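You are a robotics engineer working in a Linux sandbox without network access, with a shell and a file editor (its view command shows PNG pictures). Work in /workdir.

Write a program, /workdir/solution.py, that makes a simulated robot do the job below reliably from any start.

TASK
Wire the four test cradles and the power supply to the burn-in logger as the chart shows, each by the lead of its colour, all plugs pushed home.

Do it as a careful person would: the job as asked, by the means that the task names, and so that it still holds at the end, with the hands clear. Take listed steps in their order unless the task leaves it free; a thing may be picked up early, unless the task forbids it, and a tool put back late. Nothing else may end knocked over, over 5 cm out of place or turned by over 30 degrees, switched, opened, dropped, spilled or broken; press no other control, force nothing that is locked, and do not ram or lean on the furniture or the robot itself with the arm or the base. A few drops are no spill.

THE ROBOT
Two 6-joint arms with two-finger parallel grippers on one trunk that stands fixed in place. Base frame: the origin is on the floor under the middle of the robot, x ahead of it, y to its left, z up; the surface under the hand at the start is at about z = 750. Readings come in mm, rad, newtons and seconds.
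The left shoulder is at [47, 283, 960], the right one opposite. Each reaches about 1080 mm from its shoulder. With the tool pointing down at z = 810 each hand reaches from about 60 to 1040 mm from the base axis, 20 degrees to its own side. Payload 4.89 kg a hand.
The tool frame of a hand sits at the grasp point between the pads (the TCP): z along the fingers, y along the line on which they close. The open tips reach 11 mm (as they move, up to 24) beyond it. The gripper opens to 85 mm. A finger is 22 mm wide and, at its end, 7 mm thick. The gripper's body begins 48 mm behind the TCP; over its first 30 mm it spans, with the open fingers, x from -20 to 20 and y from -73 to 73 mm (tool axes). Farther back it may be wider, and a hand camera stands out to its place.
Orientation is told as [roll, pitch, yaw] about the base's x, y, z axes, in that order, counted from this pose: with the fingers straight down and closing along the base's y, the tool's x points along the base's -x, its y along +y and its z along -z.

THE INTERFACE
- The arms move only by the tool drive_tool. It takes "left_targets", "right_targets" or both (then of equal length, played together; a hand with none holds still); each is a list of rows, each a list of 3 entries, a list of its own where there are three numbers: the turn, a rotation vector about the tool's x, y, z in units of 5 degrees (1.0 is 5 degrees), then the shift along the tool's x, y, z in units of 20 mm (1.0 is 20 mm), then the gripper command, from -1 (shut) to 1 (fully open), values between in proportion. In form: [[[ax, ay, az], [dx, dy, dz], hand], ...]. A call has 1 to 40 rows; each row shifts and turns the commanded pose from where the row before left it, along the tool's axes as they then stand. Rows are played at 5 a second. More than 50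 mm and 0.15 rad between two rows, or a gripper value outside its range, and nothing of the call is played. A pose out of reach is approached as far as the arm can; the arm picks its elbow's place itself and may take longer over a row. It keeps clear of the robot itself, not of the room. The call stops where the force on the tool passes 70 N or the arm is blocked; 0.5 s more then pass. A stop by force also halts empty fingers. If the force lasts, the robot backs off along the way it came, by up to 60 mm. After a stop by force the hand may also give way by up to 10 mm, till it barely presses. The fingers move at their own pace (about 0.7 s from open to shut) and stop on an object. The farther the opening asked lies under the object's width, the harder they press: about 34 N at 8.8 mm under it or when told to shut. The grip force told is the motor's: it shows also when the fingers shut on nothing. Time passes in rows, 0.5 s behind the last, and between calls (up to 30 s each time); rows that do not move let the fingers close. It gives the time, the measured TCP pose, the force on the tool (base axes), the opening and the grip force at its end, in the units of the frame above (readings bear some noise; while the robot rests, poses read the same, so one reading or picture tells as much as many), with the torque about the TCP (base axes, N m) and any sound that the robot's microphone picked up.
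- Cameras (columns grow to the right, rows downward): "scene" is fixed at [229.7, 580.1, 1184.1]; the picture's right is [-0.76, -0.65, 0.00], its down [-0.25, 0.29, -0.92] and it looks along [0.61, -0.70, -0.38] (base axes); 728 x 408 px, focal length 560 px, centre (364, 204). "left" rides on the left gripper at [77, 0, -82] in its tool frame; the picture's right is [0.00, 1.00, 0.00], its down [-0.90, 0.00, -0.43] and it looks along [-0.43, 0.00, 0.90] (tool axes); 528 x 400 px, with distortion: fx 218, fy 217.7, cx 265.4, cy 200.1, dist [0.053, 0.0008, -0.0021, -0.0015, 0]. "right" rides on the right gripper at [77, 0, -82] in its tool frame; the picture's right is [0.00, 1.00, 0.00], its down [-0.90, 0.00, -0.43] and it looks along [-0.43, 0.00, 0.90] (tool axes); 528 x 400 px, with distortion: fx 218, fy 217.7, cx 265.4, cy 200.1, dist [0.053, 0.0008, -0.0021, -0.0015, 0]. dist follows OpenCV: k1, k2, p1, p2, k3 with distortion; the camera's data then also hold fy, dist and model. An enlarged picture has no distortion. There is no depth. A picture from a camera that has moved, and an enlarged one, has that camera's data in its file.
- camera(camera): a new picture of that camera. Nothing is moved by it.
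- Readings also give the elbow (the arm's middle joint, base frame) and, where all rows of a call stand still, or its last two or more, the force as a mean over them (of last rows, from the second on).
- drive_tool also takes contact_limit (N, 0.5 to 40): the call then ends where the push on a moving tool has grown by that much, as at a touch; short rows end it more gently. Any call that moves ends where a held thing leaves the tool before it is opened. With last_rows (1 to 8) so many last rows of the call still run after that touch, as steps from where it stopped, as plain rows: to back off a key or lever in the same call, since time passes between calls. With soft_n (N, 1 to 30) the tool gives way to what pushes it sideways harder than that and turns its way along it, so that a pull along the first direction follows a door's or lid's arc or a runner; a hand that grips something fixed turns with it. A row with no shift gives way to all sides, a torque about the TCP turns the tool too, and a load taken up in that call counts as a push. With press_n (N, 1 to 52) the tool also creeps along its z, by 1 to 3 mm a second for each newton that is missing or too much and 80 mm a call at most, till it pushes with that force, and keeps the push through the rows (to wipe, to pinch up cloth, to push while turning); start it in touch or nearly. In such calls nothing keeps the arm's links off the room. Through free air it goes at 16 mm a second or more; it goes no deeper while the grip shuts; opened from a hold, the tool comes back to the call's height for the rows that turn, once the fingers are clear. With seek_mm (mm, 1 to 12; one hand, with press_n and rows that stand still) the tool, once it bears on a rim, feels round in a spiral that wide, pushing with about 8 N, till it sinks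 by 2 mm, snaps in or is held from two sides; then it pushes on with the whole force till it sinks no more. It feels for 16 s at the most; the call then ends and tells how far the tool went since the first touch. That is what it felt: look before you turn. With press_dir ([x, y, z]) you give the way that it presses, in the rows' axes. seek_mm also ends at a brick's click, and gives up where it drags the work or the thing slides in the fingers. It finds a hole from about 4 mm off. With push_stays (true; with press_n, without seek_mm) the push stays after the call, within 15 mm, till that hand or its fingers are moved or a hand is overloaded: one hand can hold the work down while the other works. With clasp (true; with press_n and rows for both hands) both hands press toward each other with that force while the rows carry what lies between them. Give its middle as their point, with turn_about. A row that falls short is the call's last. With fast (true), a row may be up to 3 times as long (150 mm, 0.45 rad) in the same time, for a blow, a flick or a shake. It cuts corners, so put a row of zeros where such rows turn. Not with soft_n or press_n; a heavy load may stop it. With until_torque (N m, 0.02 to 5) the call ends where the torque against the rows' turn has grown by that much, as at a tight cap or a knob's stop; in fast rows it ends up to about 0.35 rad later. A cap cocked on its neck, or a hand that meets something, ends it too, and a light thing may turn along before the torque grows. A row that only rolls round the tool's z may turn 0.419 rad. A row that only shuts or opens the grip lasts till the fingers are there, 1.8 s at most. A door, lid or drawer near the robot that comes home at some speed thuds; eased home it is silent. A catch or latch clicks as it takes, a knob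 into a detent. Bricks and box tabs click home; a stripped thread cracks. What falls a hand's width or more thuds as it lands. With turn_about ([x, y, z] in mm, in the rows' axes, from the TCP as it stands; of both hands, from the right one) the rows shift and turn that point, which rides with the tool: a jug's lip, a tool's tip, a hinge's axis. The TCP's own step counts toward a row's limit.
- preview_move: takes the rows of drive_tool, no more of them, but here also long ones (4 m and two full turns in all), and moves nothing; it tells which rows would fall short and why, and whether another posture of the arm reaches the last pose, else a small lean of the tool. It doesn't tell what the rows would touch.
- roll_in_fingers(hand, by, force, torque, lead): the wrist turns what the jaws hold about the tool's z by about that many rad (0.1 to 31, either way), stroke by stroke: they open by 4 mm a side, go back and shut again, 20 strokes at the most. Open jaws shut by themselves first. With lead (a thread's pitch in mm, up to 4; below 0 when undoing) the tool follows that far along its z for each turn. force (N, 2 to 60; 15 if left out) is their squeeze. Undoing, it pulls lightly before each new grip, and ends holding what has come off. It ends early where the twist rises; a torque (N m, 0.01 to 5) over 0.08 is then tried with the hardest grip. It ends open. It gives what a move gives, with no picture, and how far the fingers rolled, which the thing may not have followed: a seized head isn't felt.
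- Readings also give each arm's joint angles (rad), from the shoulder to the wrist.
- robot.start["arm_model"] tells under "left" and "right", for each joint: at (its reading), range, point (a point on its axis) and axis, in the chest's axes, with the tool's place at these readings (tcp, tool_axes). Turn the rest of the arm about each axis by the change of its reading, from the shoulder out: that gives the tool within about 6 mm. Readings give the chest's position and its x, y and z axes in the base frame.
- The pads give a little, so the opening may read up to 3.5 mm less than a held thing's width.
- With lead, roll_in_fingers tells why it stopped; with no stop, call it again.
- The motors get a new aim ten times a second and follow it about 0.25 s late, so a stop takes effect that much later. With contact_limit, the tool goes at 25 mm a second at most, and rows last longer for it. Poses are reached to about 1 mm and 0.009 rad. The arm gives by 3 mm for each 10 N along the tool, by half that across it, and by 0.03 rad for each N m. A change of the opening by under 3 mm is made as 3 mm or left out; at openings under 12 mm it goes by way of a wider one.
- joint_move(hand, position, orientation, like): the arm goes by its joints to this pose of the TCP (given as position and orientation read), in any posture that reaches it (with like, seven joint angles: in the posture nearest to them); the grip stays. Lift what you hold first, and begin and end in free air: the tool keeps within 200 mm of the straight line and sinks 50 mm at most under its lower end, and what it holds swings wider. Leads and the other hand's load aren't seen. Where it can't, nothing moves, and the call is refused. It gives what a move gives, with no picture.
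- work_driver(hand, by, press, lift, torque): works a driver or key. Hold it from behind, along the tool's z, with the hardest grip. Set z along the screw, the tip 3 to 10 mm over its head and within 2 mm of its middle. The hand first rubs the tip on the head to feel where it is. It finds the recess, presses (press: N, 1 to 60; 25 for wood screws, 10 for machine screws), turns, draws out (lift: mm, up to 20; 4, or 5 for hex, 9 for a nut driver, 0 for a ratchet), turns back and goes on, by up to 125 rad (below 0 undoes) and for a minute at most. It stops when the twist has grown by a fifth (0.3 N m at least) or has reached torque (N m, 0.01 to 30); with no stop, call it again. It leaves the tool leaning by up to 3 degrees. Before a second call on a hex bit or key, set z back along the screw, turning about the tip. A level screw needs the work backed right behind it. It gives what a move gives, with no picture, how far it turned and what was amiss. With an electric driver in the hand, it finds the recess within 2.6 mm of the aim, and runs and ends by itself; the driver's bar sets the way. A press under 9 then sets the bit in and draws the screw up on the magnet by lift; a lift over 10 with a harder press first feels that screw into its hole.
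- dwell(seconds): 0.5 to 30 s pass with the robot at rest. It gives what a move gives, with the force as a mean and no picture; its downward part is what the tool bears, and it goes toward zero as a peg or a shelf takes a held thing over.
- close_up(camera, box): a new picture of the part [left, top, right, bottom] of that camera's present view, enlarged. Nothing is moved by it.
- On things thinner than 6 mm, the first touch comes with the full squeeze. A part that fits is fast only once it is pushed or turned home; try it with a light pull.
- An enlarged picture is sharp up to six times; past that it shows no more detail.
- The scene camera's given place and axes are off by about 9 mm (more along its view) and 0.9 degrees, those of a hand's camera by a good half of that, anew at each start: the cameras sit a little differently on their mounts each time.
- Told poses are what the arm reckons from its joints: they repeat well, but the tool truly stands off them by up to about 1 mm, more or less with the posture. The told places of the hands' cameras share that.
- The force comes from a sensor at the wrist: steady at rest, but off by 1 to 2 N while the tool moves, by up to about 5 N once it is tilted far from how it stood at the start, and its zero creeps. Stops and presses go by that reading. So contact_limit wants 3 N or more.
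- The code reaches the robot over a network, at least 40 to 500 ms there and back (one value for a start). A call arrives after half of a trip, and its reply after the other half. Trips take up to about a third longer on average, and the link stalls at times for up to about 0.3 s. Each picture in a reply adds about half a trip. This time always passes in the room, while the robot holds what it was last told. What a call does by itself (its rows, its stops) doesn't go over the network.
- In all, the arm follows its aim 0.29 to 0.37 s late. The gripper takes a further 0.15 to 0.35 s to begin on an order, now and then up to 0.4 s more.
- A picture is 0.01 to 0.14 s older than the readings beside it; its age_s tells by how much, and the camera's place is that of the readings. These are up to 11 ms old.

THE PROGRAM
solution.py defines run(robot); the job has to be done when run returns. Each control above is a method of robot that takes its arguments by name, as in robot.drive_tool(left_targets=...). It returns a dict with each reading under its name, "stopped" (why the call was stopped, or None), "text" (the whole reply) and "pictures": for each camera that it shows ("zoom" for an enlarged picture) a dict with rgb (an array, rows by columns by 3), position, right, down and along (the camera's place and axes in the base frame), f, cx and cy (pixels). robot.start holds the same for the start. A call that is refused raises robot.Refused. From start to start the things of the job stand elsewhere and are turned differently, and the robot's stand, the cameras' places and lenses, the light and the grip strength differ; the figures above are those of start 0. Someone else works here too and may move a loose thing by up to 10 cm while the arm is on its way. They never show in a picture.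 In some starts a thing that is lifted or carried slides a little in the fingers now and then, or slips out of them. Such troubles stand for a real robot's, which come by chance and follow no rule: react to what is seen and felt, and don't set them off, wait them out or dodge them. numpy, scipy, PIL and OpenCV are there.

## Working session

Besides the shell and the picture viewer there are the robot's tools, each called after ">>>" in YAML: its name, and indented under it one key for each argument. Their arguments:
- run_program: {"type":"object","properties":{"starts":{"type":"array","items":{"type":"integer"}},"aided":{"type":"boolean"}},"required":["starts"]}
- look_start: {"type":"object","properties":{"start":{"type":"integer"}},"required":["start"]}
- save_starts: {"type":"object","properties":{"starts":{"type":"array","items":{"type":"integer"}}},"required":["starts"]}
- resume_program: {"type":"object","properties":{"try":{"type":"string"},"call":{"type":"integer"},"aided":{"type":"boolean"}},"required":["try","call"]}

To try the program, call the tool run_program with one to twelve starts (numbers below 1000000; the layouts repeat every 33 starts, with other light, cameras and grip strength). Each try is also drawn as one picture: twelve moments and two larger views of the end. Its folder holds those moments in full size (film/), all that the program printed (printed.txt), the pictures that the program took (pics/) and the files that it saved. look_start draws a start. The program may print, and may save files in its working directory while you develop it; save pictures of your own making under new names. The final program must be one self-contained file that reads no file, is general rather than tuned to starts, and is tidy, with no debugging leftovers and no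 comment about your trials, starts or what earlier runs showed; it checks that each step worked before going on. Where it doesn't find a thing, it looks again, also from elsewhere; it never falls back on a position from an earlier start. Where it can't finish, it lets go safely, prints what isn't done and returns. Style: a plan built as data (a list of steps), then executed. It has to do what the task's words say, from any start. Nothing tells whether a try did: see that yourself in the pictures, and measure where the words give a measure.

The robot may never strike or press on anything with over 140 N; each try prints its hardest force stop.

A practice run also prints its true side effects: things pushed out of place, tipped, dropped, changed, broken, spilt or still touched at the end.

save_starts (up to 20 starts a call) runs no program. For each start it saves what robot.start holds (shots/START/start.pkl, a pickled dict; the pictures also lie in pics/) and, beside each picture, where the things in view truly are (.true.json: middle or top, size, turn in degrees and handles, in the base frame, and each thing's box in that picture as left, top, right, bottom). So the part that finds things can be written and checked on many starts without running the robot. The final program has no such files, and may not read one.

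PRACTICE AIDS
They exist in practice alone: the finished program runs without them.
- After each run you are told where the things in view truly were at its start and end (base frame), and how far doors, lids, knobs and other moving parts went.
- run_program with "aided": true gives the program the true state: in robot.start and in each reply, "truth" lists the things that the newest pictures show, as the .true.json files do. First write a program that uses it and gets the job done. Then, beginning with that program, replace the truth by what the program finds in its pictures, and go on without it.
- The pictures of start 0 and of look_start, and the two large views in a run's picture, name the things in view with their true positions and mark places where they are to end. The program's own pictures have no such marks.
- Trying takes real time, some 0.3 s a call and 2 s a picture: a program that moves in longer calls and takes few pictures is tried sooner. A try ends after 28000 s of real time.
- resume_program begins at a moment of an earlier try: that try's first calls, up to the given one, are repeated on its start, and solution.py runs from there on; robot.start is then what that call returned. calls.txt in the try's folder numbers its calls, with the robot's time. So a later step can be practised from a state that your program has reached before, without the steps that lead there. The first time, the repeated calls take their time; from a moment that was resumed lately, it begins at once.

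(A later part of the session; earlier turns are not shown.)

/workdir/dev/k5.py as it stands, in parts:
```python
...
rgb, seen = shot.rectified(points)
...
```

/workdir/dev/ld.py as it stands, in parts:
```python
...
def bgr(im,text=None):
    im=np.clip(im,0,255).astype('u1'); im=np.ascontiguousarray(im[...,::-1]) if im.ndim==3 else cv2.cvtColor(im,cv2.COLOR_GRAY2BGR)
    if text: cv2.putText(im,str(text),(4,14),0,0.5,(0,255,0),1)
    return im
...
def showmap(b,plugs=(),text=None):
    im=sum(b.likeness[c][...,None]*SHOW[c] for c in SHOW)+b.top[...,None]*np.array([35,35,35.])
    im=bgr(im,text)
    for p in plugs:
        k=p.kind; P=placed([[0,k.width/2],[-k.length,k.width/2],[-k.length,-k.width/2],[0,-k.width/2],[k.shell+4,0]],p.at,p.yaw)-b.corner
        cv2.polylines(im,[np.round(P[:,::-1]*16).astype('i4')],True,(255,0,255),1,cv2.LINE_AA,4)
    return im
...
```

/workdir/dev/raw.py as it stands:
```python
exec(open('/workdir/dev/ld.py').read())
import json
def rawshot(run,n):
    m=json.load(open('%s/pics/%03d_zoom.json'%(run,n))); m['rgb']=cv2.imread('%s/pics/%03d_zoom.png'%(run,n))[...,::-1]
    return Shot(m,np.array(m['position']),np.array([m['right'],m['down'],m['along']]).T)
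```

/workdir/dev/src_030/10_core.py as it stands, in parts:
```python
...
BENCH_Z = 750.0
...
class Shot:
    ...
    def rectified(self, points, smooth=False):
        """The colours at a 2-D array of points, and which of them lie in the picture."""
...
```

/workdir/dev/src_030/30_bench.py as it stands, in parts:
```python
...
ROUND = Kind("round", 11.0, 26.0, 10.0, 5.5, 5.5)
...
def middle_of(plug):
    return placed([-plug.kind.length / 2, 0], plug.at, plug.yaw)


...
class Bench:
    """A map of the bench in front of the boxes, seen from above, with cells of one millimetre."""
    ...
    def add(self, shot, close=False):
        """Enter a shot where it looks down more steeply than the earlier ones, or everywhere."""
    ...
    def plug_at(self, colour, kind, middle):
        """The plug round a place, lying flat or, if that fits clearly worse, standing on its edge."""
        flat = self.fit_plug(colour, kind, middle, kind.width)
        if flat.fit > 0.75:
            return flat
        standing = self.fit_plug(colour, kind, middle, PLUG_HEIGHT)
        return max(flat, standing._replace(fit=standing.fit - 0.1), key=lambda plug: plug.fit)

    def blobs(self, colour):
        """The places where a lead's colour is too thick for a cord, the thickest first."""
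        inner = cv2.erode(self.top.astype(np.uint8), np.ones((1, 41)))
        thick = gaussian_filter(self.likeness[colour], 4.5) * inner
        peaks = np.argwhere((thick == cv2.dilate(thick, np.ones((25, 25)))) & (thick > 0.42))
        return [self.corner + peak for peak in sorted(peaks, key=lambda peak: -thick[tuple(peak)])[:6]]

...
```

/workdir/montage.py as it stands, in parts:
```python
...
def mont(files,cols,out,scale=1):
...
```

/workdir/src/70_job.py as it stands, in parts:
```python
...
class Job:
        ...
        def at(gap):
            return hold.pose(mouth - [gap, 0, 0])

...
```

>>> save_starts:
  starts: [600,601,602,603,604,605,606,607,608,609,610,611,612,613,614,615,616,617,618,619]

```text
shots/600: start.pkl, pics/000_scene.true.json, pics/000_right.true.json, pics/000_left.true.json
shots/601: start.pkl, pics/000_scene.true.json, pics/000_right.true.json, pics/000_left.true.json
shots/602: start.pkl, pics/000_scene.true.json, pics/000_right.true.json, pics/000_left.true.json
shots/603: start.pkl, pics/000_scene.true.json, pics/000_right.true.json, pics/000_left.true.json
shots/604: start.pkl, pics/000_scene.true.json, pics/000_right.true.json, pics/000_left.true.json
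shots/605: start.pkl, pics/000_scene.true.json, pics/000_right.true.json, pics/000_left.true.json
shots/606: start.pkl, pics/000_scene.true.json, pics/000_right.true.json, pics/000_left.true.json
shots/607: start.pkl, pics/000_scene.true.json, pics/000_right.true.json, pics/000_left.true.json
shots/608: start.pkl, pics/000_scene.true.json, pics/000_right.true.json, pics/000_left.true.json
shots/609: start.pkl, pics/000_scene.true.json, pics/000_right.true.json, pics/000_left.true.json
shots/610: start.pkl, pics/000_scene.true.json, pics/000_right.true.json, pics/000_left.true.json
shots/611: start.pkl, pics/000_scene.true.json, pics/000_right.true.json, pics/000_left.true.json
shots/612: start.pkl, pics/000_scene.true.json, pics/000_right.true.json, pics/000_left.true.json
shots/613: start.pkl, pics/000_scene.true.json, pics/000_right.true.json, pics/000_left.true.json
shots/614: start.pkl, pics/000_scene.true.json, pics/000_right.true.json, pics/000_left.true.json
shots/615: start.pkl, pics/000_scene.true.json, pics/000_right.true.json, pics/000_left.true.json
shots/616: start.pkl, pics/000_scene.true.json, pics/000_right.true.json, pics/000_left.true.json
shots/617: start.pkl, pics/000_scene.true.json, pics/000_right.true.json, pics/000_left.true.json
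shots/618: start.pkl, pics/000_scene.true.json, pics/000_right.true.json, pics/000_left.true.json
shots/619: start.pkl, pics/000_scene.true.json, pics/000_right.true.json, pics/000_left.true.json
```

```bash
cd /workdir; python - <<'EOF'
exec(open('/workdir/dev/raw.py').read())
run='runs/030_start519'
ims=[]
for n in (74,75,76,77,79,80,109,110,117,118):
    s=rawshot(run,n); b=Bench(855,25); b.add(s,close=n not in (74,75,76,77))
    top=b.top.copy(); b.top[:]=True
    P=[b.plug_at('black',ROUND,m) for m in b.blobs('black')]
    print(n,s.eye.round(),[(p.at.round().tolist(),round(p.fit,2),bool(top[tuple((middle_of(p)-b.corner).astype(int).clip(0,[298,1199]))])) for p in P])
    if n in (79,80,109,110):
        pts=np.dstack([b.cells,np.full(b.top.shape,BENCH_Z+4.5)]); rgb,seen=s.rectified(pts); b.top=top
        c=int(s.eye[1]-b.corner[1]); sl=np.s_[100:,c-110:c+110]
        ims+=[bgr((rgb*seen[...,None])[sl][::-1,::-1],n),showmap(b,P)[sl][::-1,::-1]]
mont(ims,4,'v/a.png',1.4)
EOF
```

```text
Traceback (most recent call last):
  File "<stdin>", line 5, in <module>
  File "<string>", line 4, in rawshot
FileNotFoundError: [Errno 2] No such file or directory: 'runs/030_start519/pics/074_zoom.json'
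```

View /workdir/v/a.png

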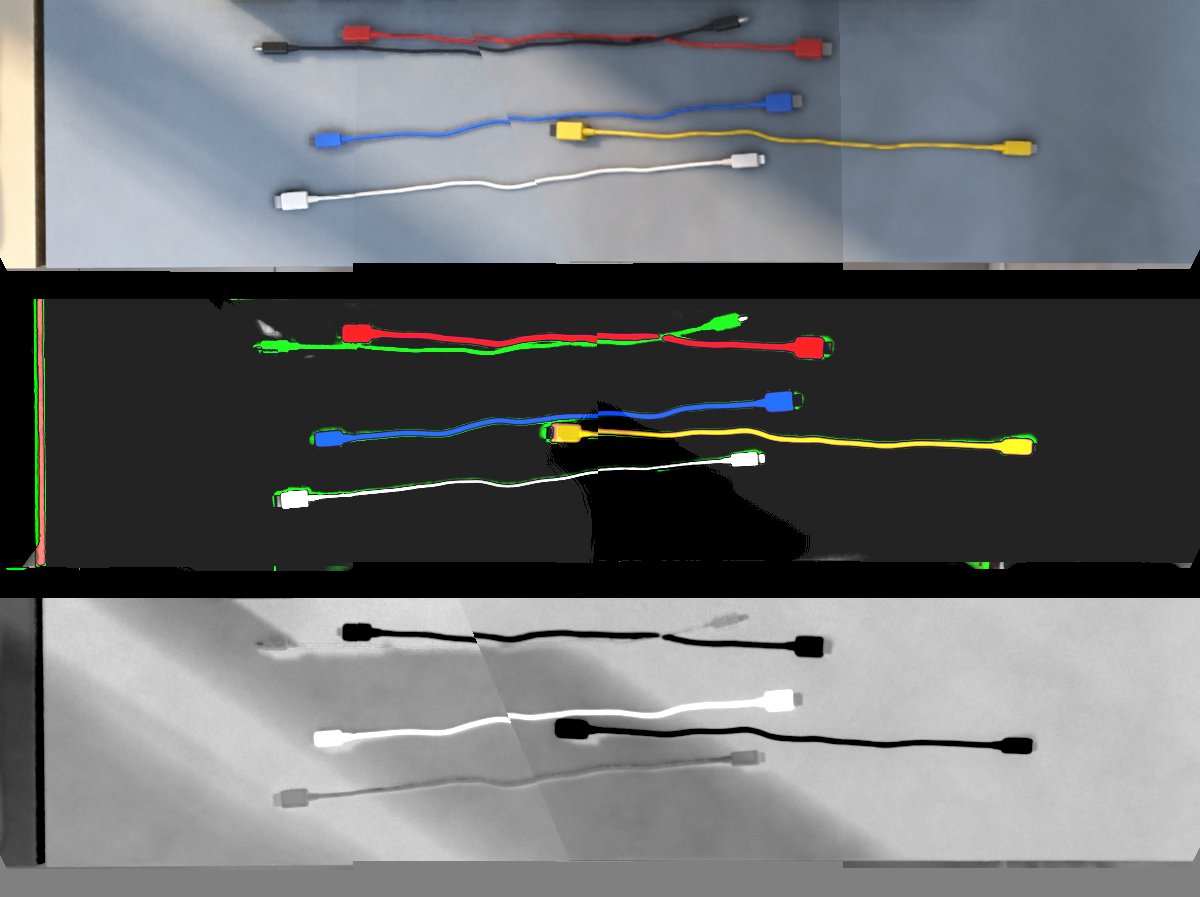

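```bash
cd /workdir; md5sum solution.py; cat src/*.py | md5sum; wc -l src/*.py; cat src/10_core.py src/20_calib.py src/30_bench.py
```

```text
ad0bf92a9db6d418df47ad6eb94fc86b  solution.py
ad0bf92a9db6d418df47ad6eb94fc86b  -
  268 src/10_core.py
  105 src/20_calib.py
  266 src/30_bench.py
  185 src/40_row.py
   83 src/50_grips.py
   96 src/60_held.py
   83 src/65_plan.py
  634 src/70_job.py
 1720 total
"""Wire the four test cradles and the power supply to the burn-in logger.

The hand cameras are first calibrated against the fingers they ride with. They then find the
sockets, read the chart and map the leads, and from that a list of steps is built. The first steps
lift the loose leads off one another and lay each out straight in a lane of its own; the others each
take one plug and push it into its socket until it snaps home. The bench is looked over after every
step, and if the step did not come off, the list is built anew from what is then seen.

Lengths are in mm and angles in degrees; places are in the base frame unless a name says otherwise.
"""
import functools
import itertools
import math
from collections import Counter, defaultdict, namedtuple

import cv2
import numpy as np
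from scipy.ndimage import distance_transform_edt, gaussian_filter, map_coordinates, maximum_filter
from scipy.optimize import least_squares, linear_sum_assignment
from scipy.spatial.transform import Rotation
from scipy.stats import theilslopes

BENCH_Z = 750.0
SIDES = {"left": 1, "right": -1}


class Trouble(Exception):
    """A step that did not work out."""


# ---------------------------------------------------------------------------------------- geometry

TOOL_DOWN = np.diag([-1.0, 1.0, -1.0])
UP = np.array([0.0, 0.0, 1.0])


def turn(roll=0.0, pitch=0.0, yaw=0.0):
    return Rotation.from_euler("xyz", [roll, pitch, yaw], degrees=True).as_matrix()


def heading(yaw):
    return np.array([math.cos(math.radians(yaw)), math.sin(math.radians(yaw))])


def bearing(vector):
    return math.degrees(math.atan2(vector[1], vector[0]))


def wrap(angle):
    return (angle + 180.0) % 360.0 - 180.0


def grid(xs, ys):
    """All pairs of xs and ys, as rows."""
    return np.stack(np.meshgrid(xs, ys, indexing="ij"), -1).reshape(-1, 2)


class Pose:
    """A place of the tool, with its roll, pitch and yaw counted from fingers straight down."""

    def __init__(self, at, roll=0.0, pitch=0.0, yaw=0.0):
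        self.at = np.array(at, float)
        self.angles = np.array([roll, pitch, yaw], float)
        self.axes = turn(roll, pitch, yaw) @ TOOL_DOWN

    @classmethod
    def putting(cls, tool_point, at, roll=0.0, pitch=0.0, yaw=0.0):
        """The pose that brings a point of the tool frame to a place."""
        return cls(at - turn(roll, pitch, yaw) @ TOOL_DOWN @ tool_point, roll, pitch, yaw)

    def shifted(self, by):
        return Pose(self.at + by, *self.angles)

    def world(self, tool_points):
        return self.at + np.asarray(tool_points) @ self.axes.T


class Shot:
    """An undistorted picture with the place and axes (right, down, along) of its camera."""

    def __init__(self, picture, eye, axes):
        self.rgb = np.asarray(picture["rgb"], np.float32)
        self.f = picture["f"]
        self.centre = np.array([picture["cx"], picture["cy"]])
        self.eye, self.axes = eye, axes

    def project(self, points):
        seen = (points - self.eye) @ self.axes
        return self.f * seen[..., :2] / np.maximum(seen[..., 2:], 1.0) + self.centre

    def ray(self, pixel):
        return self.axes @ np.append((pixel - self.centre) / self.f, 1.0)

    def shows(self, pixels):
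        return ((pixels >= 1) & (pixels <= np.array(self.rgb.shape[1::-1]) - 2)).all(-1)

    def clear_of_fingers(self, points):
        seen = (points - self.eye) @ self.axes
        return seen[..., 1] < 0.13 * seen[..., 2]

    def rectified(self, points, smooth=False):
        """The colours at a 2-D array of points, and which of them lie in the picture."""
        pixels = self.project(points).astype(np.float32)
        rgb = self.rgb
        if smooth:
            rgb = cv2.GaussianBlur(rgb, (0, 0), 0.3 * self.f / (self.eye[2] - BENCH_Z))
        return cv2.remap(rgb, pixels, None, cv2.INTER_LINEAR, borderMode=cv2.BORDER_REPLICATE), self.shows(pixels)


# ------------------------------------------------------------------------------------------- robot

CAMERA_EYE = np.array([77.0, 0.0, -82.3])
CAMERA_AXES = np.array([[0.0, 1.0, 0.0], [-0.90283, 0.0, -0.43], [-0.43, 0.0, 0.90283]]).T
FULL_GAP = 85.0


def finger_length(gap):
    """How far the finger tips stand beyond the TCP."""
    return math.sqrt(56.9 ** 2 - (gap / 2 - 5.87) ** 2) - 32.6


class Hand:
    """One arm with its gripper and camera."""

    def __init__(self, rig, name):
        self.rig, self.name, self.side = rig, name, SIDES[name]
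        self.aim = self.pose
        self.asked_gap = FULL_GAP
        self.idle_force = self.force
        self.eye, self.eye_axes = CAMERA_EYE, CAMERA_AXES
        self.lens = rig.robot.start["pictures"][name]
        model = rig.robot.start["arm_model"][name]
        joints = np.array(model["point"]) + rig.reading["chest position"]
        hinge = np.array(model["axis"][1])
        tool = np.array(model["tcp"]) + rig.reading["chest position"]
        self.shoulder = joints[0]
        self.sideways = hinge @ (tool - joints[0])
        self.length = sum(np.linalg.norm(np.cross(joints[k] - joints[j], hinge))
                          for j, k in ((1, 3), (3, 4)))
        self.wrist_link = abs((joints[6] - joints[5]) @ model["axis"][5])
        self.wrist_back = abs((tool - joints[5]) @ model["axis"][6])

    @property
    def pose(self):
        reading = self.rig.reading
        return Pose(reading[self.name + "_position"], *np.degrees(reading[self.name + "_orientation"]))

    @property
    def gap(self):
        return self.rig.reading[self.name + "_finger_gap"]

    @property
    def force(self):
        return np.array(self.rig.reading[self.name + "_wrist_force"])

    def spare_reach(self, pose):
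        """By how much the arm could stretch beyond this pose; negative if it cannot take it."""
        wrist = pose.at - self.wrist_back * pose.axes[:, 2] - self.shoulder
        swing = bearing(wrist) - math.degrees(math.asin(self.sideways / math.hypot(*wrist[:2])))
        if abs(pose.angles[2] - swing) > 165:
            return -100.0
        hinge = np.append(heading(swing + 90), 0.0)
        link = np.cross(pose.axes[:, 2], hinge)
        forearm_end = wrist - self.sideways * hinge - self.wrist_link * link / np.linalg.norm(link)
        return self.length - np.linalg.norm(forearm_end)

    def wrist_yaw(self, at, yaw):
        """That turn of a heading which lies within the wrist's range at this place."""
        swing = bearing(at[:2] - self.shoulder[:2]) + self.side * 9
        return swing + wrap(yaw - swing)

    def rows(self, start, goal, count):
        """So many rows that lead straight from one pose to another."""
        poses = [Pose(start.at + share * (goal.at - start.at), *(start.angles + share * (goal.angles - start.angles)))
                 for share in np.linspace(0, 1, count + 1)]
        return [[(Rotation.from_matrix(at.axes.T @ then.axes).as_rotvec(degrees=True) / 5).tolist(),
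                 (at.axes.T @ (then.at - at.at) / 20).tolist(), self.grip_command()]
                for at, then in zip(poses, poses[1:])]

    def grip_command(self):
        return float(2 * self.asked_gap / FULL_GAP - 1)

    def still(self, count):
        return [[[0.0] * 3, [0.0] * 3, self.grip_command()] for _ in range(count)]

    def move(self, *way, step=45.0, **options):
        """Go through the poses; tells whether the move ran to its end."""
        return self.rig.move(*({self: pose} for pose in way), step=step, **options)

    def grip(self, gap):
        self.asked_gap = gap
        self.rig.drive({self: self.still(2)})

    def picture(self, box):
        """An enlarged picture of a box of the camera's view."""
        height, width = self.lens["rgb"].shape[:2]
        box = np.clip(np.round(box), 0, [width, height, width, height]).astype(int)
        if min(box[2:] - box[:2]) < 20:
            raise Trouble("the place is out of the camera's view")
        return self.rig.call("close_up", camera=self.name, box=box.tolist())["pictures"]["zoom"]

    def shot(self, box):
        picture, pose = self.picture(box), self.pose
        return Shot(picture, pose.world(self.eye), pose.axes @ self.eye_axes)

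    def look(self, points):
        """A shot that frames these points."""
        pose = self.pose
        seen = (np.asarray(points) - pose.world(self.eye)) @ pose.axes @ self.eye_axes
        seen = seen[:, :2] / seen[:, 2:]
        seen *= 1 + self.lens["dist"][0] * (seen ** 2).sum(1, keepdims=True)
        pixels = self.lens["f"] * seen + [self.lens["cx"], self.lens["cy"]]
        return self.shot(np.concatenate([pixels.min(0), pixels.max(0)]))


class Rig:
    """The robot, its newest readings and the sounds that it has heard."""

    def __init__(self, robot):
        self.robot = robot
        self.reading = dict(robot.start)
        self.sounds = []
        self.hands = [Hand(self, name) for name in SIDES]

    def other(self, hand):
        return self.hands[hand is self.hands[0]]

    def call(self, control, **arguments):
        reply = getattr(self.robot, control)(**arguments)
        self.reading.update(reply)
        self.sounds += [line for line in reply["text"].splitlines() if line.startswith("heard")]
        return reply

    def drive(self, rows, **options):
        """Play rows for one hand or both; tells whether all of them were played."""
        for first in range(0, max(map(len, rows.values())), 40):
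            part = {hand.name + "_targets": own[first:first + 40] for hand, own in rows.items()}
            if self.call("drive_tool", **part, **options)["stopped"]:
                for hand in rows:
                    hand.aim = hand.pose
                return False
        return True

    def move(self, *stages, step=45.0, **options):
        """Lead one hand or both in step through stages, each of which gives their poses.

        Tells whether they arrived. Their aims are kept close to what the arms read.
        """
        rows, starts = defaultdict(list), {hand: hand.aim for hand in stages[0]}
        for goals in stages:
            count = max(max(np.linalg.norm(goal.at - starts[hand].at) / step,
                            np.linalg.norm(goal.angles - starts[hand].angles) / 7.5, 1) for hand, goal in goals.items())
            for hand, goal in goals.items():
                rows[hand] += hand.rows(starts[hand], goal, math.ceil(count))
            starts = goals
        if not self.drive(rows, **options):
            return False
        arrived = True
        for hand, goal in stages[-1].items():
            pose = hand.pose
            if np.linalg.norm(pose.at - goal.at) > 4:
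                hand.aim, arrived = pose, False
            else:
                hand.aim = Pose(goal.at + 0.4 * (pose.at - goal.at),
                                *(goal.angles + 0.4 * wrap(pose.angles - goal.angles)))
        return arrived


# ------------------------------------------------------------------------------- camera calibration

# Edges of a finger pad: both ends as (x, y beyond the inner face, z behind the tip), the way out of
# the pad's face, and whether the picture grows brighter (1), darker (-1) or either (0) that way.
PAD_EDGES = [
    ((11.0, 1.47, 5.0), (11.0, 1.47, 34.0), (0, -1, 0), -1),
    ((11.0, 6.53, 12.0), (11.0, 6.53, 28.0), (0, 1, 0), -1),
    ((11.0, 2.5, 37.19), (11.0, 5.5, 37.19), (0, 0, -1), -1),
    ((11.0, 1.0, 3.15), (11.0, 5.5, 3.15), (0, 0, 1), 0),
    ((5.0, -0.15, 0.0), (-5.0, -0.15, 0.0), (0, 0, 1), 1),
    ((-10.65, -0.15, 6.0), (-10.65, -0.15, 33.0), (-1, 0, 0), 1),
]


class PadOutline:
    """Points along the edges of both pads, to be matched with one picture of them."""

    def __init__(self, picture, gap):
        self.shot = Shot(picture, CAMERA_EYE, CAMERA_AXES)
        self.grey = gaussian_filter(self.shot.rgb.mean(2), 1.0)
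        rows = []
        for side, (first, last, out, sign) in itertools.product((1, -1), PAD_EDGES):
            mirror = np.array([1, side, 1])
            ends = (np.array([first, last]) * [1, 1, -1] + [0, gap / 2, finger_length(gap)]) * mirror
            rows += [(*point, *(ends[1] - ends[0]) / 20, *out * mirror, sign)
                     for point in np.linspace(*ends, 12)]
        self.points, self.along, self.out, self.sign = np.split(np.array(rows), [3, 6, 9], 1)

    def pixels(self, mount, points):
        self.shot.eye, self.shot.axes = mounted(mount)
        return self.shot.project(points)

    def normals(self, mount):
        at = self.pixels(mount, self.points)
        normal = (self.pixels(mount, self.points + self.along) - at)[:, ::-1] * [1, -1]
        normal /= np.linalg.norm(normal, axis=1, keepdims=True)
        outward = self.pixels(mount, self.points + self.out) - at
        return at, normal * np.sign((normal * outward).sum(1, keepdims=True))

    def contrast(self, shifts):
        """How well the outline lies on edges of the picture for each shift of the camera."""
        _, normal = self.normals(np.zeros(6))
        light = np.log(self.grey + 10)
        slope = np.dstack([gaussian_filter(light, 2.0, order=order) for order in ((0, 1), (1, 0))])
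        at = self.pixels(np.zeros(6), self.points - shifts[:, None]).astype(np.float32)
        rise = (cv2.remap(slope, at, None, cv2.INTER_LINEAR) * normal).sum(2)
        sign = self.sign.ravel()
        return np.clip(np.where(sign == 0, abs(rise), rise * sign), -0.05, 0.06).sum(1)

    def match(self, mount, reach):
        """Find the edge next to each point; gives the distances to them as a function of the mount."""
        at, normal = self.normals(mount)
        offsets = np.arange(-reach - 1, reach + 1.01, 0.5)
        line = at[:, None] + normal[:, None] * offsets[:, None]
        profile = map_coordinates(self.grey, [line[..., 1], line[..., 0]], order=1, mode="nearest")
        rise = profile[:, 2:] - profile[:, :-2]
        rise = np.where(self.sign == 0, abs(rise), rise * self.sign)
        best = 1 + rise[:, 1:-1].argmax(1)
        before, peak, after = (rise[np.arange(len(at)), best + k] for k in (-1, 0, 1))
        fine = np.clip(0.5 * (before - after) / np.minimum(before - 2 * peak + after, -1e-6), -1, 1)
        edge = at + normal * (offsets[best + 1] + 0.5 * fine)[:, None]
        found = (peak > 2.5) & self.shot.shows(at)
        return lambda trial: ((self.pixels(trial, self.points) - edge) * normal).sum(1)[found]


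def mounted(mount):
    """The camera's place and axes in the tool frame for a shift (mm) and a turn (degrees)."""
    return CAMERA_EYE + mount[:3], CAMERA_AXES @ Rotation.from_rotvec(mount[3:], degrees=True).as_matrix()


def fit_mount(outlines):
    """The camera's mount that fits the pads best, and the share of their points that it explains."""
    across = np.arange(-11.0, 11.1)
< truncated lines 354-365 >
... hand, with the fingers held against a plain background."""
    waiting = list(rig.hands)
    for x, y, pitch in ((450, 350, 22), (430, 300, 32), (520, 300, 5), (480, 240, 15)):
        outlines = {hand: [] for hand in waiting}
        for gap, box in ((FULL_GAP, (75, 170, 455, 400)), (45.0, (135, 185, 395, 380))):
            for hand in waiting:
                hand.asked_gap = gap
            rig.move({hand: Pose([x, hand.side * y, 1020], pitch=pitch) for hand in waiting})
            rig.drive({hand: hand.still(4) for hand in waiting})
            for hand in waiting:
                outlines[hand].append(PadOutline(hand.picture(box), hand.gap))
        for hand, views in outlines.items():
            mount, share = fit_mount(views)
            if share > 0.6 and np.linalg.norm(mount[3:]) < 2.5:
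                hand.eye, hand.eye_axes = mounted(mount)
                waiting.remove(hand)
        if not waiting:
            return
    raise Trouble("the hand cameras could not be calibrated")


# ------------------------------------------------------------------------------ plugs and the bench

# Width and length of a plug's body, then length, width and height of its shell.
Kind = namedtuple("Kind", "name width length shell shell_width shell_height")
WIDE = Kind("wide", 17.0, 26.0, 9.0, 12.0, 4.5)
NARROW = Kind("narrow", 13.0, 25.0, 7.0, 8.3, 2.5)
ROUND = Kind("round", 11.0, 26.0, 10.0, 5.5, 5.5)
KINDS = (WIDE, NARROW, ROUND)
PLUG_HEIGHT = 9.0
RELIEF = 10.0
CORD = 4.0
CORD_LENGTH = 400.0

# A loose plug: at is the middle of its body's front face, yaw the way that its shell points, and
# width its breadth as it lies, which is less than its kind's if it stands on its edge.
Plug = namedtuple("Plug", "colour kind at yaw width fit")

# Logarithms of the ratios of red, green and blue between a coloured lead and the bench.
TINTS = {"red": (0.75, -0.31, -0.43), "yellow": (0.56, 0.31, -0.88), "blue": (-0.46, -0.02, 0.48)}
COLOURS = (*TINTS, "white", "black")


def ramp(value, low, high):
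    return np.clip((value - low) / (high - low), 0.0, 1.0)


def placed(points, at, yaw):
    """Points given as (ahead, to the left) of a place and heading, in the base frame."""
    return np.asarray(at)[..., :2] + np.asarray(points) @ np.array([heading(yaw), heading(yaw + 90)])


def middle_of(plug):
    return placed([-plug.kind.length / 2, 0], plug.at, plug.yaw)


def tail_of(plug):
    return placed([-plug.kind.length - RELIEF, 0], plug.at, plug.yaw)


def distances(points, line):
    """How far each of the points is from the nearest point of a line."""
    return np.linalg.norm(np.asarray(points)[:, None] - line, axis=2).min(1)


def length_of(line):
    return np.linalg.norm(np.diff(line, axis=0), axis=1).sum()


def fouling(anchor, places, line):
    """How badly a cord that runs straight from an anchor to each of the places would cross or graze a line."""
    ways, points = places - anchor, line - anchor
    lengths = np.linalg.norm(ways, axis=1, keepdims=True) + 1
    share, aside = ways @ points.T / lengths ** 2, ways[:, ::-1] * [-1, 1] @ points.T / lengths
    beside = abs(share - 0.5) < 0.5
    crossings = ((aside[:, 1:] * aside[:, :-1] < 0) & beside[:, 1:]).sum(1)
    return crossings + (ramp(55 * share - abs(aside), 0, 55 * abs(share) + 1) * beside).max(1)


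def disc(diameter):
    return cv2.getStructuringElement(cv2.MORPH_ELLIPSE, (diameter, diameter))


def bluishness(rgb):
    return np.log((rgb[..., 2] + 1) / (rgb[..., 0] + 1))


def bare_bench(rgb, seen):
    """The picture as it would look without the leads."""
    cast = bluishness(rgb)
    coloured = (abs(cast - np.median(cast[seen])) > 0.5).astype(np.uint8)
    plain = seen & (cv2.dilate(coloured, disc(5)) == 0)
    nearest = distance_transform_edt(~plain, return_distances=False, return_indices=True)
    mirrored = np.clip(2 * nearest - np.indices(seen.shape), 0, np.reshape(seen.shape, (2, 1, 1)) - 1)
    source = np.where(plain[tuple(mirrored)], mirrored, nearest)
    return cv2.medianBlur(rgb[tuple(source)].astype(np.uint8), 51).astype(np.float32)


def colour_likeness(rgb, background, close):
    """How much each pixel looks like the lead of each colour, from 0 to 1."""
    ratio = np.log(rgb + 8) - np.log(background + 8)
    light = ratio.mean(2)
    tint = ratio - light[..., None]
    strength = np.linalg.norm(tint, axis=2) + 1e-6
    likeness = {}
    for colour, wanted in TINTS.items():
        size = np.linalg.norm(wanted)
        share = tint @ wanted / size
        likeness[colour] = ramp(share / size, 0.15, 0.8) * ramp(share / strength, 0.8, 0.9)
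    plain = 1 - cv2.dilate(ramp(strength, 0.2, 0.35), disc(3))
    # Shadows keep the bench's bluish cast, which black and white plastic do not have.
    neutral = gaussian_filter((bluishness(background) - bluishness(rgb)) * (plain > 0.8), 0.6)
    white = np.maximum(ramp(neutral, -0.02, 0.06), ramp(rgb.min(2), 215, 240))
    likeness["white"] = plain * ramp(light, 0.1, 0.36) * white
    black = ramp(neutral + 0.1 * ramp(-light, 0.55, 1.0), 0.025, 0.08)
    if not close:
        taken = cv2.dilate(((plain < 0.5) | (likeness["white"] > 0.5)).astype(np.uint8), disc(3))
        streak = cv2.morphologyEx(np.where(taken, -1.0, light), cv2.MORPH_BLACKHAT, disc(11))
        black = np.maximum.reduce([black, ramp(neutral - 0.08 * light, 0.02, 0.08), ramp(streak, 0.2, 0.35)])
    likeness["black"] = plain * ramp(-light, 0.08, 0.36) * black
    likeness["blend"] = ramp(strength, 0.2, 0.45) * (1 - np.maximum.reduce(list(likeness.values())))
    return likeness


class Bench:
    """A map of the bench in front of the boxes, seen from above, with cells of one millimetre."""

    def __init__(self, face, middle):
        self.face = face
        self.corner = np.round([face - 300, middle - 600])
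        self.cells = self.corner + np.indices((299, 1200)).transpose(1, 2, 0)
        shape = self.cells.shape[:2]
        self.shade = np.zeros((*shape, 3), np.float32)
        self.likeness = {colour: np.zeros(shape, np.float32) for colour in (*COLOURS, "blend")}
        self.slant = np.full((*shape, 2), np.inf)
        self.top = np.zeros(shape, bool)

    def sample(self, layer, points):
        index = np.asarray(points - self.corner, np.float32)
        rows = index.reshape(-1, index.shape[-2], 2)[..., ::-1]
        values = cv2.remap(np.asarray(layer, np.float32), np.ascontiguousarray(rows), None, cv2.INTER_LINEAR)
        return values.reshape(index.shape[:-1] + layer.shape[2:])

    def add(self, shot, close=False):
        """Enter a shot where it looks down more steeply than the earlier ones, or everywhere."""
        points = np.dstack([self.cells, np.full(self.top.shape, BENCH_Z + PLUG_HEIGHT / 2)])
        rgb, seen = shot.rectified(points, smooth=True)
        seen &= shot.clear_of_fingers(points)
        if not seen.any():
            return
        part = tuple(slice(index.min(), index.max() + 1) for index in np.nonzero(seen))
        rgb, seen = rgb[part], seen[part]
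        background = bare_bench(rgb, seen)
        slant = (self.cells[part] - shot.eye[:2]) / (shot.eye[2] - BENCH_Z)
        use = seen & (close | (np.linalg.norm(slant, axis=2) < np.linalg.norm(self.slant[part], axis=2)))
        cast = bluishness(background)
        top = cast > np.percentile(cast[seen], 70) - 0.2
        self.slant[part][use], self.top[part][use] = slant[use], top[use]
        self.shade[part][use] = ((rgb + 8) / (background + 8))[use]
        for colour, likeness in colour_likeness(rgb, background, close).items():
            self.likeness[colour][part][use] = likeness[use]

    def others(self, colour):
        return np.maximum.reduce([layer for name, layer in self.likeness.items() if name != colour])

    def fit_plug(self, colour, kind, middle, width):
        """The plug of this kind that best explains the map round a place."""
        own, others = self.likeness[colour], self.others(colour)
        slant = self.slant[tuple(np.round(middle - self.corner).astype(int))]
        best = (-np.inf, middle, 0.0)
        for shifts, turns in ((np.arange(-8, 8.1, 2), np.arange(0, 360, 10)),
                              (np.arange(-2, 2.1, 0.5), np.arange(-8, 8.1, 2)),
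                              (np.arange(-0.6, 0.7, 0.2), np.arange(-2, 2.1, 0.5))):
            places = best[1] + grid(shifts, shifts)
            for yaw in best[2] + turns:
                half_length = kind.length / 2 + 3 * abs(slant @ heading(yaw))
                half_width = width / 2 + 3 * abs(slant @ heading(yaw + 90))
                inside, outside, tail = (placed(points, places[:, None], yaw)
                                         for points in plug_template(half_length, half_width, colour != "white"))
                fit = ((self.sample(own, inside) + 0.4 * self.sample(others, inside)).mean(1) * 0.8
                       + (self.sample(own, tail) + 0.3 * self.sample(others, tail)).mean(1) * 0.2
                       - self.sample(own, outside).mean(1) * 0.8)
                best = max(best, (fit.max(), places[fit.argmax()], yaw), key=lambda entry: entry[0])
        fit, middle, yaw = best
        return Plug(colour, kind, middle + heading(yaw) * kind.length / 2, wrap(yaw), width, fit)

    def plug_at(self, colour, kind, middle):
        """The plug round a place, lying flat or, if that fits clearly worse, standing on its edge."""
        flat = self.fit_plug(colour, kind, middle, kind.width)
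        if flat.fit > 0.75:
            return flat
        standing = self.fit_plug(colour, kind, middle, PLUG_HEIGHT)
        return max(flat, standing._replace(fit=standing.fit - 0.1), key=lambda plug: plug.fit)

    def blobs(self, colour):
        """The places where a lead's colour is too thick for a cord, the thickest first."""
        inner = cv2.erode(self.top.astype(np.uint8), np.ones((1, 41)))
        thick = gaussian_filter(self.likeness[colour], 4.5) * inner
        peaks = np.argwhere((thick == cv2.dilate(thick, np.ones((25, 25)))) & (thick > 0.42))
        return [self.corner + peak for peak in sorted(peaks, key=lambda peak: -thick[tuple(peak)])[:6]]

    def find_plugs(self, colour, kinds):
        """The loose plugs of a lead, one for each of these kinds as far as they can be seen."""
        fits = [[self.plug_at(colour, kind, middle) for kind in kinds] for middle in self.blobs(colour)]
        if not fits:
            return []
        rows, columns = linear_sum_assignment([[-plug.fit for plug in row] for row in fits])
        return [fits[row][column] for row, column in zip(rows, columns) if fits[row][column].fit > 0.45]

    def cord_of(self, plug, length):
        """Places and headings along the cord behind a plug, as far as it can be followed."""
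        own = gaussian_filter(self.likeness[plug.colour], 1.2) + 0.4 * self.others(plug.colour)
        at, yaw, trail = tail_of(plug), plug.yaw, []
        bends = np.arange(-24, 25, 4)
        for _ in range(int(length / 5)):
            ahead = np.array([at - np.outer(np.arange(2, 13, 2), heading(yaw + bend)) for bend in bends])
            support = self.sample(own, ahead).mean(1) - 0.002 * abs(bends)
            if support.max() < 0.3:
                break
            yaw += bends[support.argmax()]
            at = at - 5 * heading(yaw)
            trail.append((at, yaw))
        return trail

    def trace(self, first, last):
        """Points along a loose lead, from one of its plugs to the other."""
        start, end = tail_of(first), tail_of(last)
        offsets = np.arange(-110.0, 110.1)
        stations = np.linspace(start, end, 134)[:, None] + np.outer(offsets, heading(bearing(end - start) + 90))
        own = gaussian_filter(self.likeness[first.colour] + 0.35 * self.others(first.colour), 1.5)
        bend = 0.03 * (offsets[:, None] - offsets) ** 2
        total, sources = -abs(offsets), []
        for gain in self.sample(own, stations):
            sources.append((total - bend).argmax(1))
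            total = (total - bend).max(1) + gain
        k, cord = (total - abs(offsets)).argmax(), []
        for points, source in zip(stations[::-1], sources[::-1]):
            cord.insert(0, points[k])
            k = source[k]
        return np.vstack([np.linspace(first.at, start, 12)[1:-1], gaussian_filter(cord, (2.5, 0), mode="nearest"),
                          np.linspace(end, last.at, 12)[1:-1]])

    def covered(self, line, other):
        """For each point of a traced lead, how surely another one lies over it there."""
        shades = self.sample(self.shade, line)
        own = np.median(shades, 0)
        towards = np.median(self.sample(self.shade, other), 0) - own
        return ramp((shades - own) @ towards / (towards @ towards), 0.3, 0.9) * (distances(line, other) < 5)

    def overlying(self, line, others):
        """The start of a traced lead as far as it can be lifted off others that it lies over, if any."""
        under = sum(self.covered(line, other) for other in others) > 0.3
        free = line[:np.argmax(np.append(under[:-11], True))]
        hidden = np.vstack([other[self.covered(other, line) > 0.3] for other in others])
        over = np.flatnonzero(distances(free, hidden) < 4) if len(hidden) else []
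        return free[:over[-1] + 1 + distances(free[over[-1]:], np.vstack(others)).argmax()] if len(over) else None

    def near(self, points, distance):
        """The cells that lie within a distance of a line through points."""
        mask = np.ones(self.top.shape, np.uint8)
        line = np.round((np.reshape(points, (-1, 2)) - self.corner)[:, ::-1]).astype(np.int32)
        cv2.polylines(mask, [np.vstack([line[:1], line])], False, 0)
        return cv2.distanceTransform(mask, cv2.DIST_L2, 5) <= distance

    def footprint(self, plug, margin):
        """The cells that a plug covers."""
        ahead, aside = np.moveaxis(placed(self.cells - plug.at, [0, 0], -plug.yaw), -1, 0)
        kind = plug.kind
        body = (ahead < margin) & (ahead > -kind.length - margin) & (abs(aside) < plug.width / 2 + margin)
        return body | ((ahead < kind.shell + margin) & (ahead > -kind.length - RELIEF)
                       & (abs(aside) < np.where(ahead > 0, kind.shell_width / 2, 3.5) + margin))


def plug_template(half_length, half_width, shell_differs):
    """Points just inside a plug's body, just outside it and along its tail, from the body's middle."""
    def rim(margin):
        along, across = half_length + margin, half_width + margin
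        shoulder = np.linspace(4.4, max(half_width - 1.5, 4.4), 3)
        parts = [grid(np.linspace(-1, 1, 9) * (half_length - 2.5), [-across, across]),
                 grid([-along], np.append(shoulder, -shoulder))]
        if margin < 0 or shell_differs:
            parts.append(grid([along], np.linspace(-1, 1, 5) * (half_width - 2)))
        return np.vstack(parts)
    return (np.vstack([rim(-0.8), rim(-2.5)]), np.vstack([rim(0.8), rim(2.5)]),
            grid(-half_length - np.arange(2, 18, 3), [-0.8, 0.8]))
```

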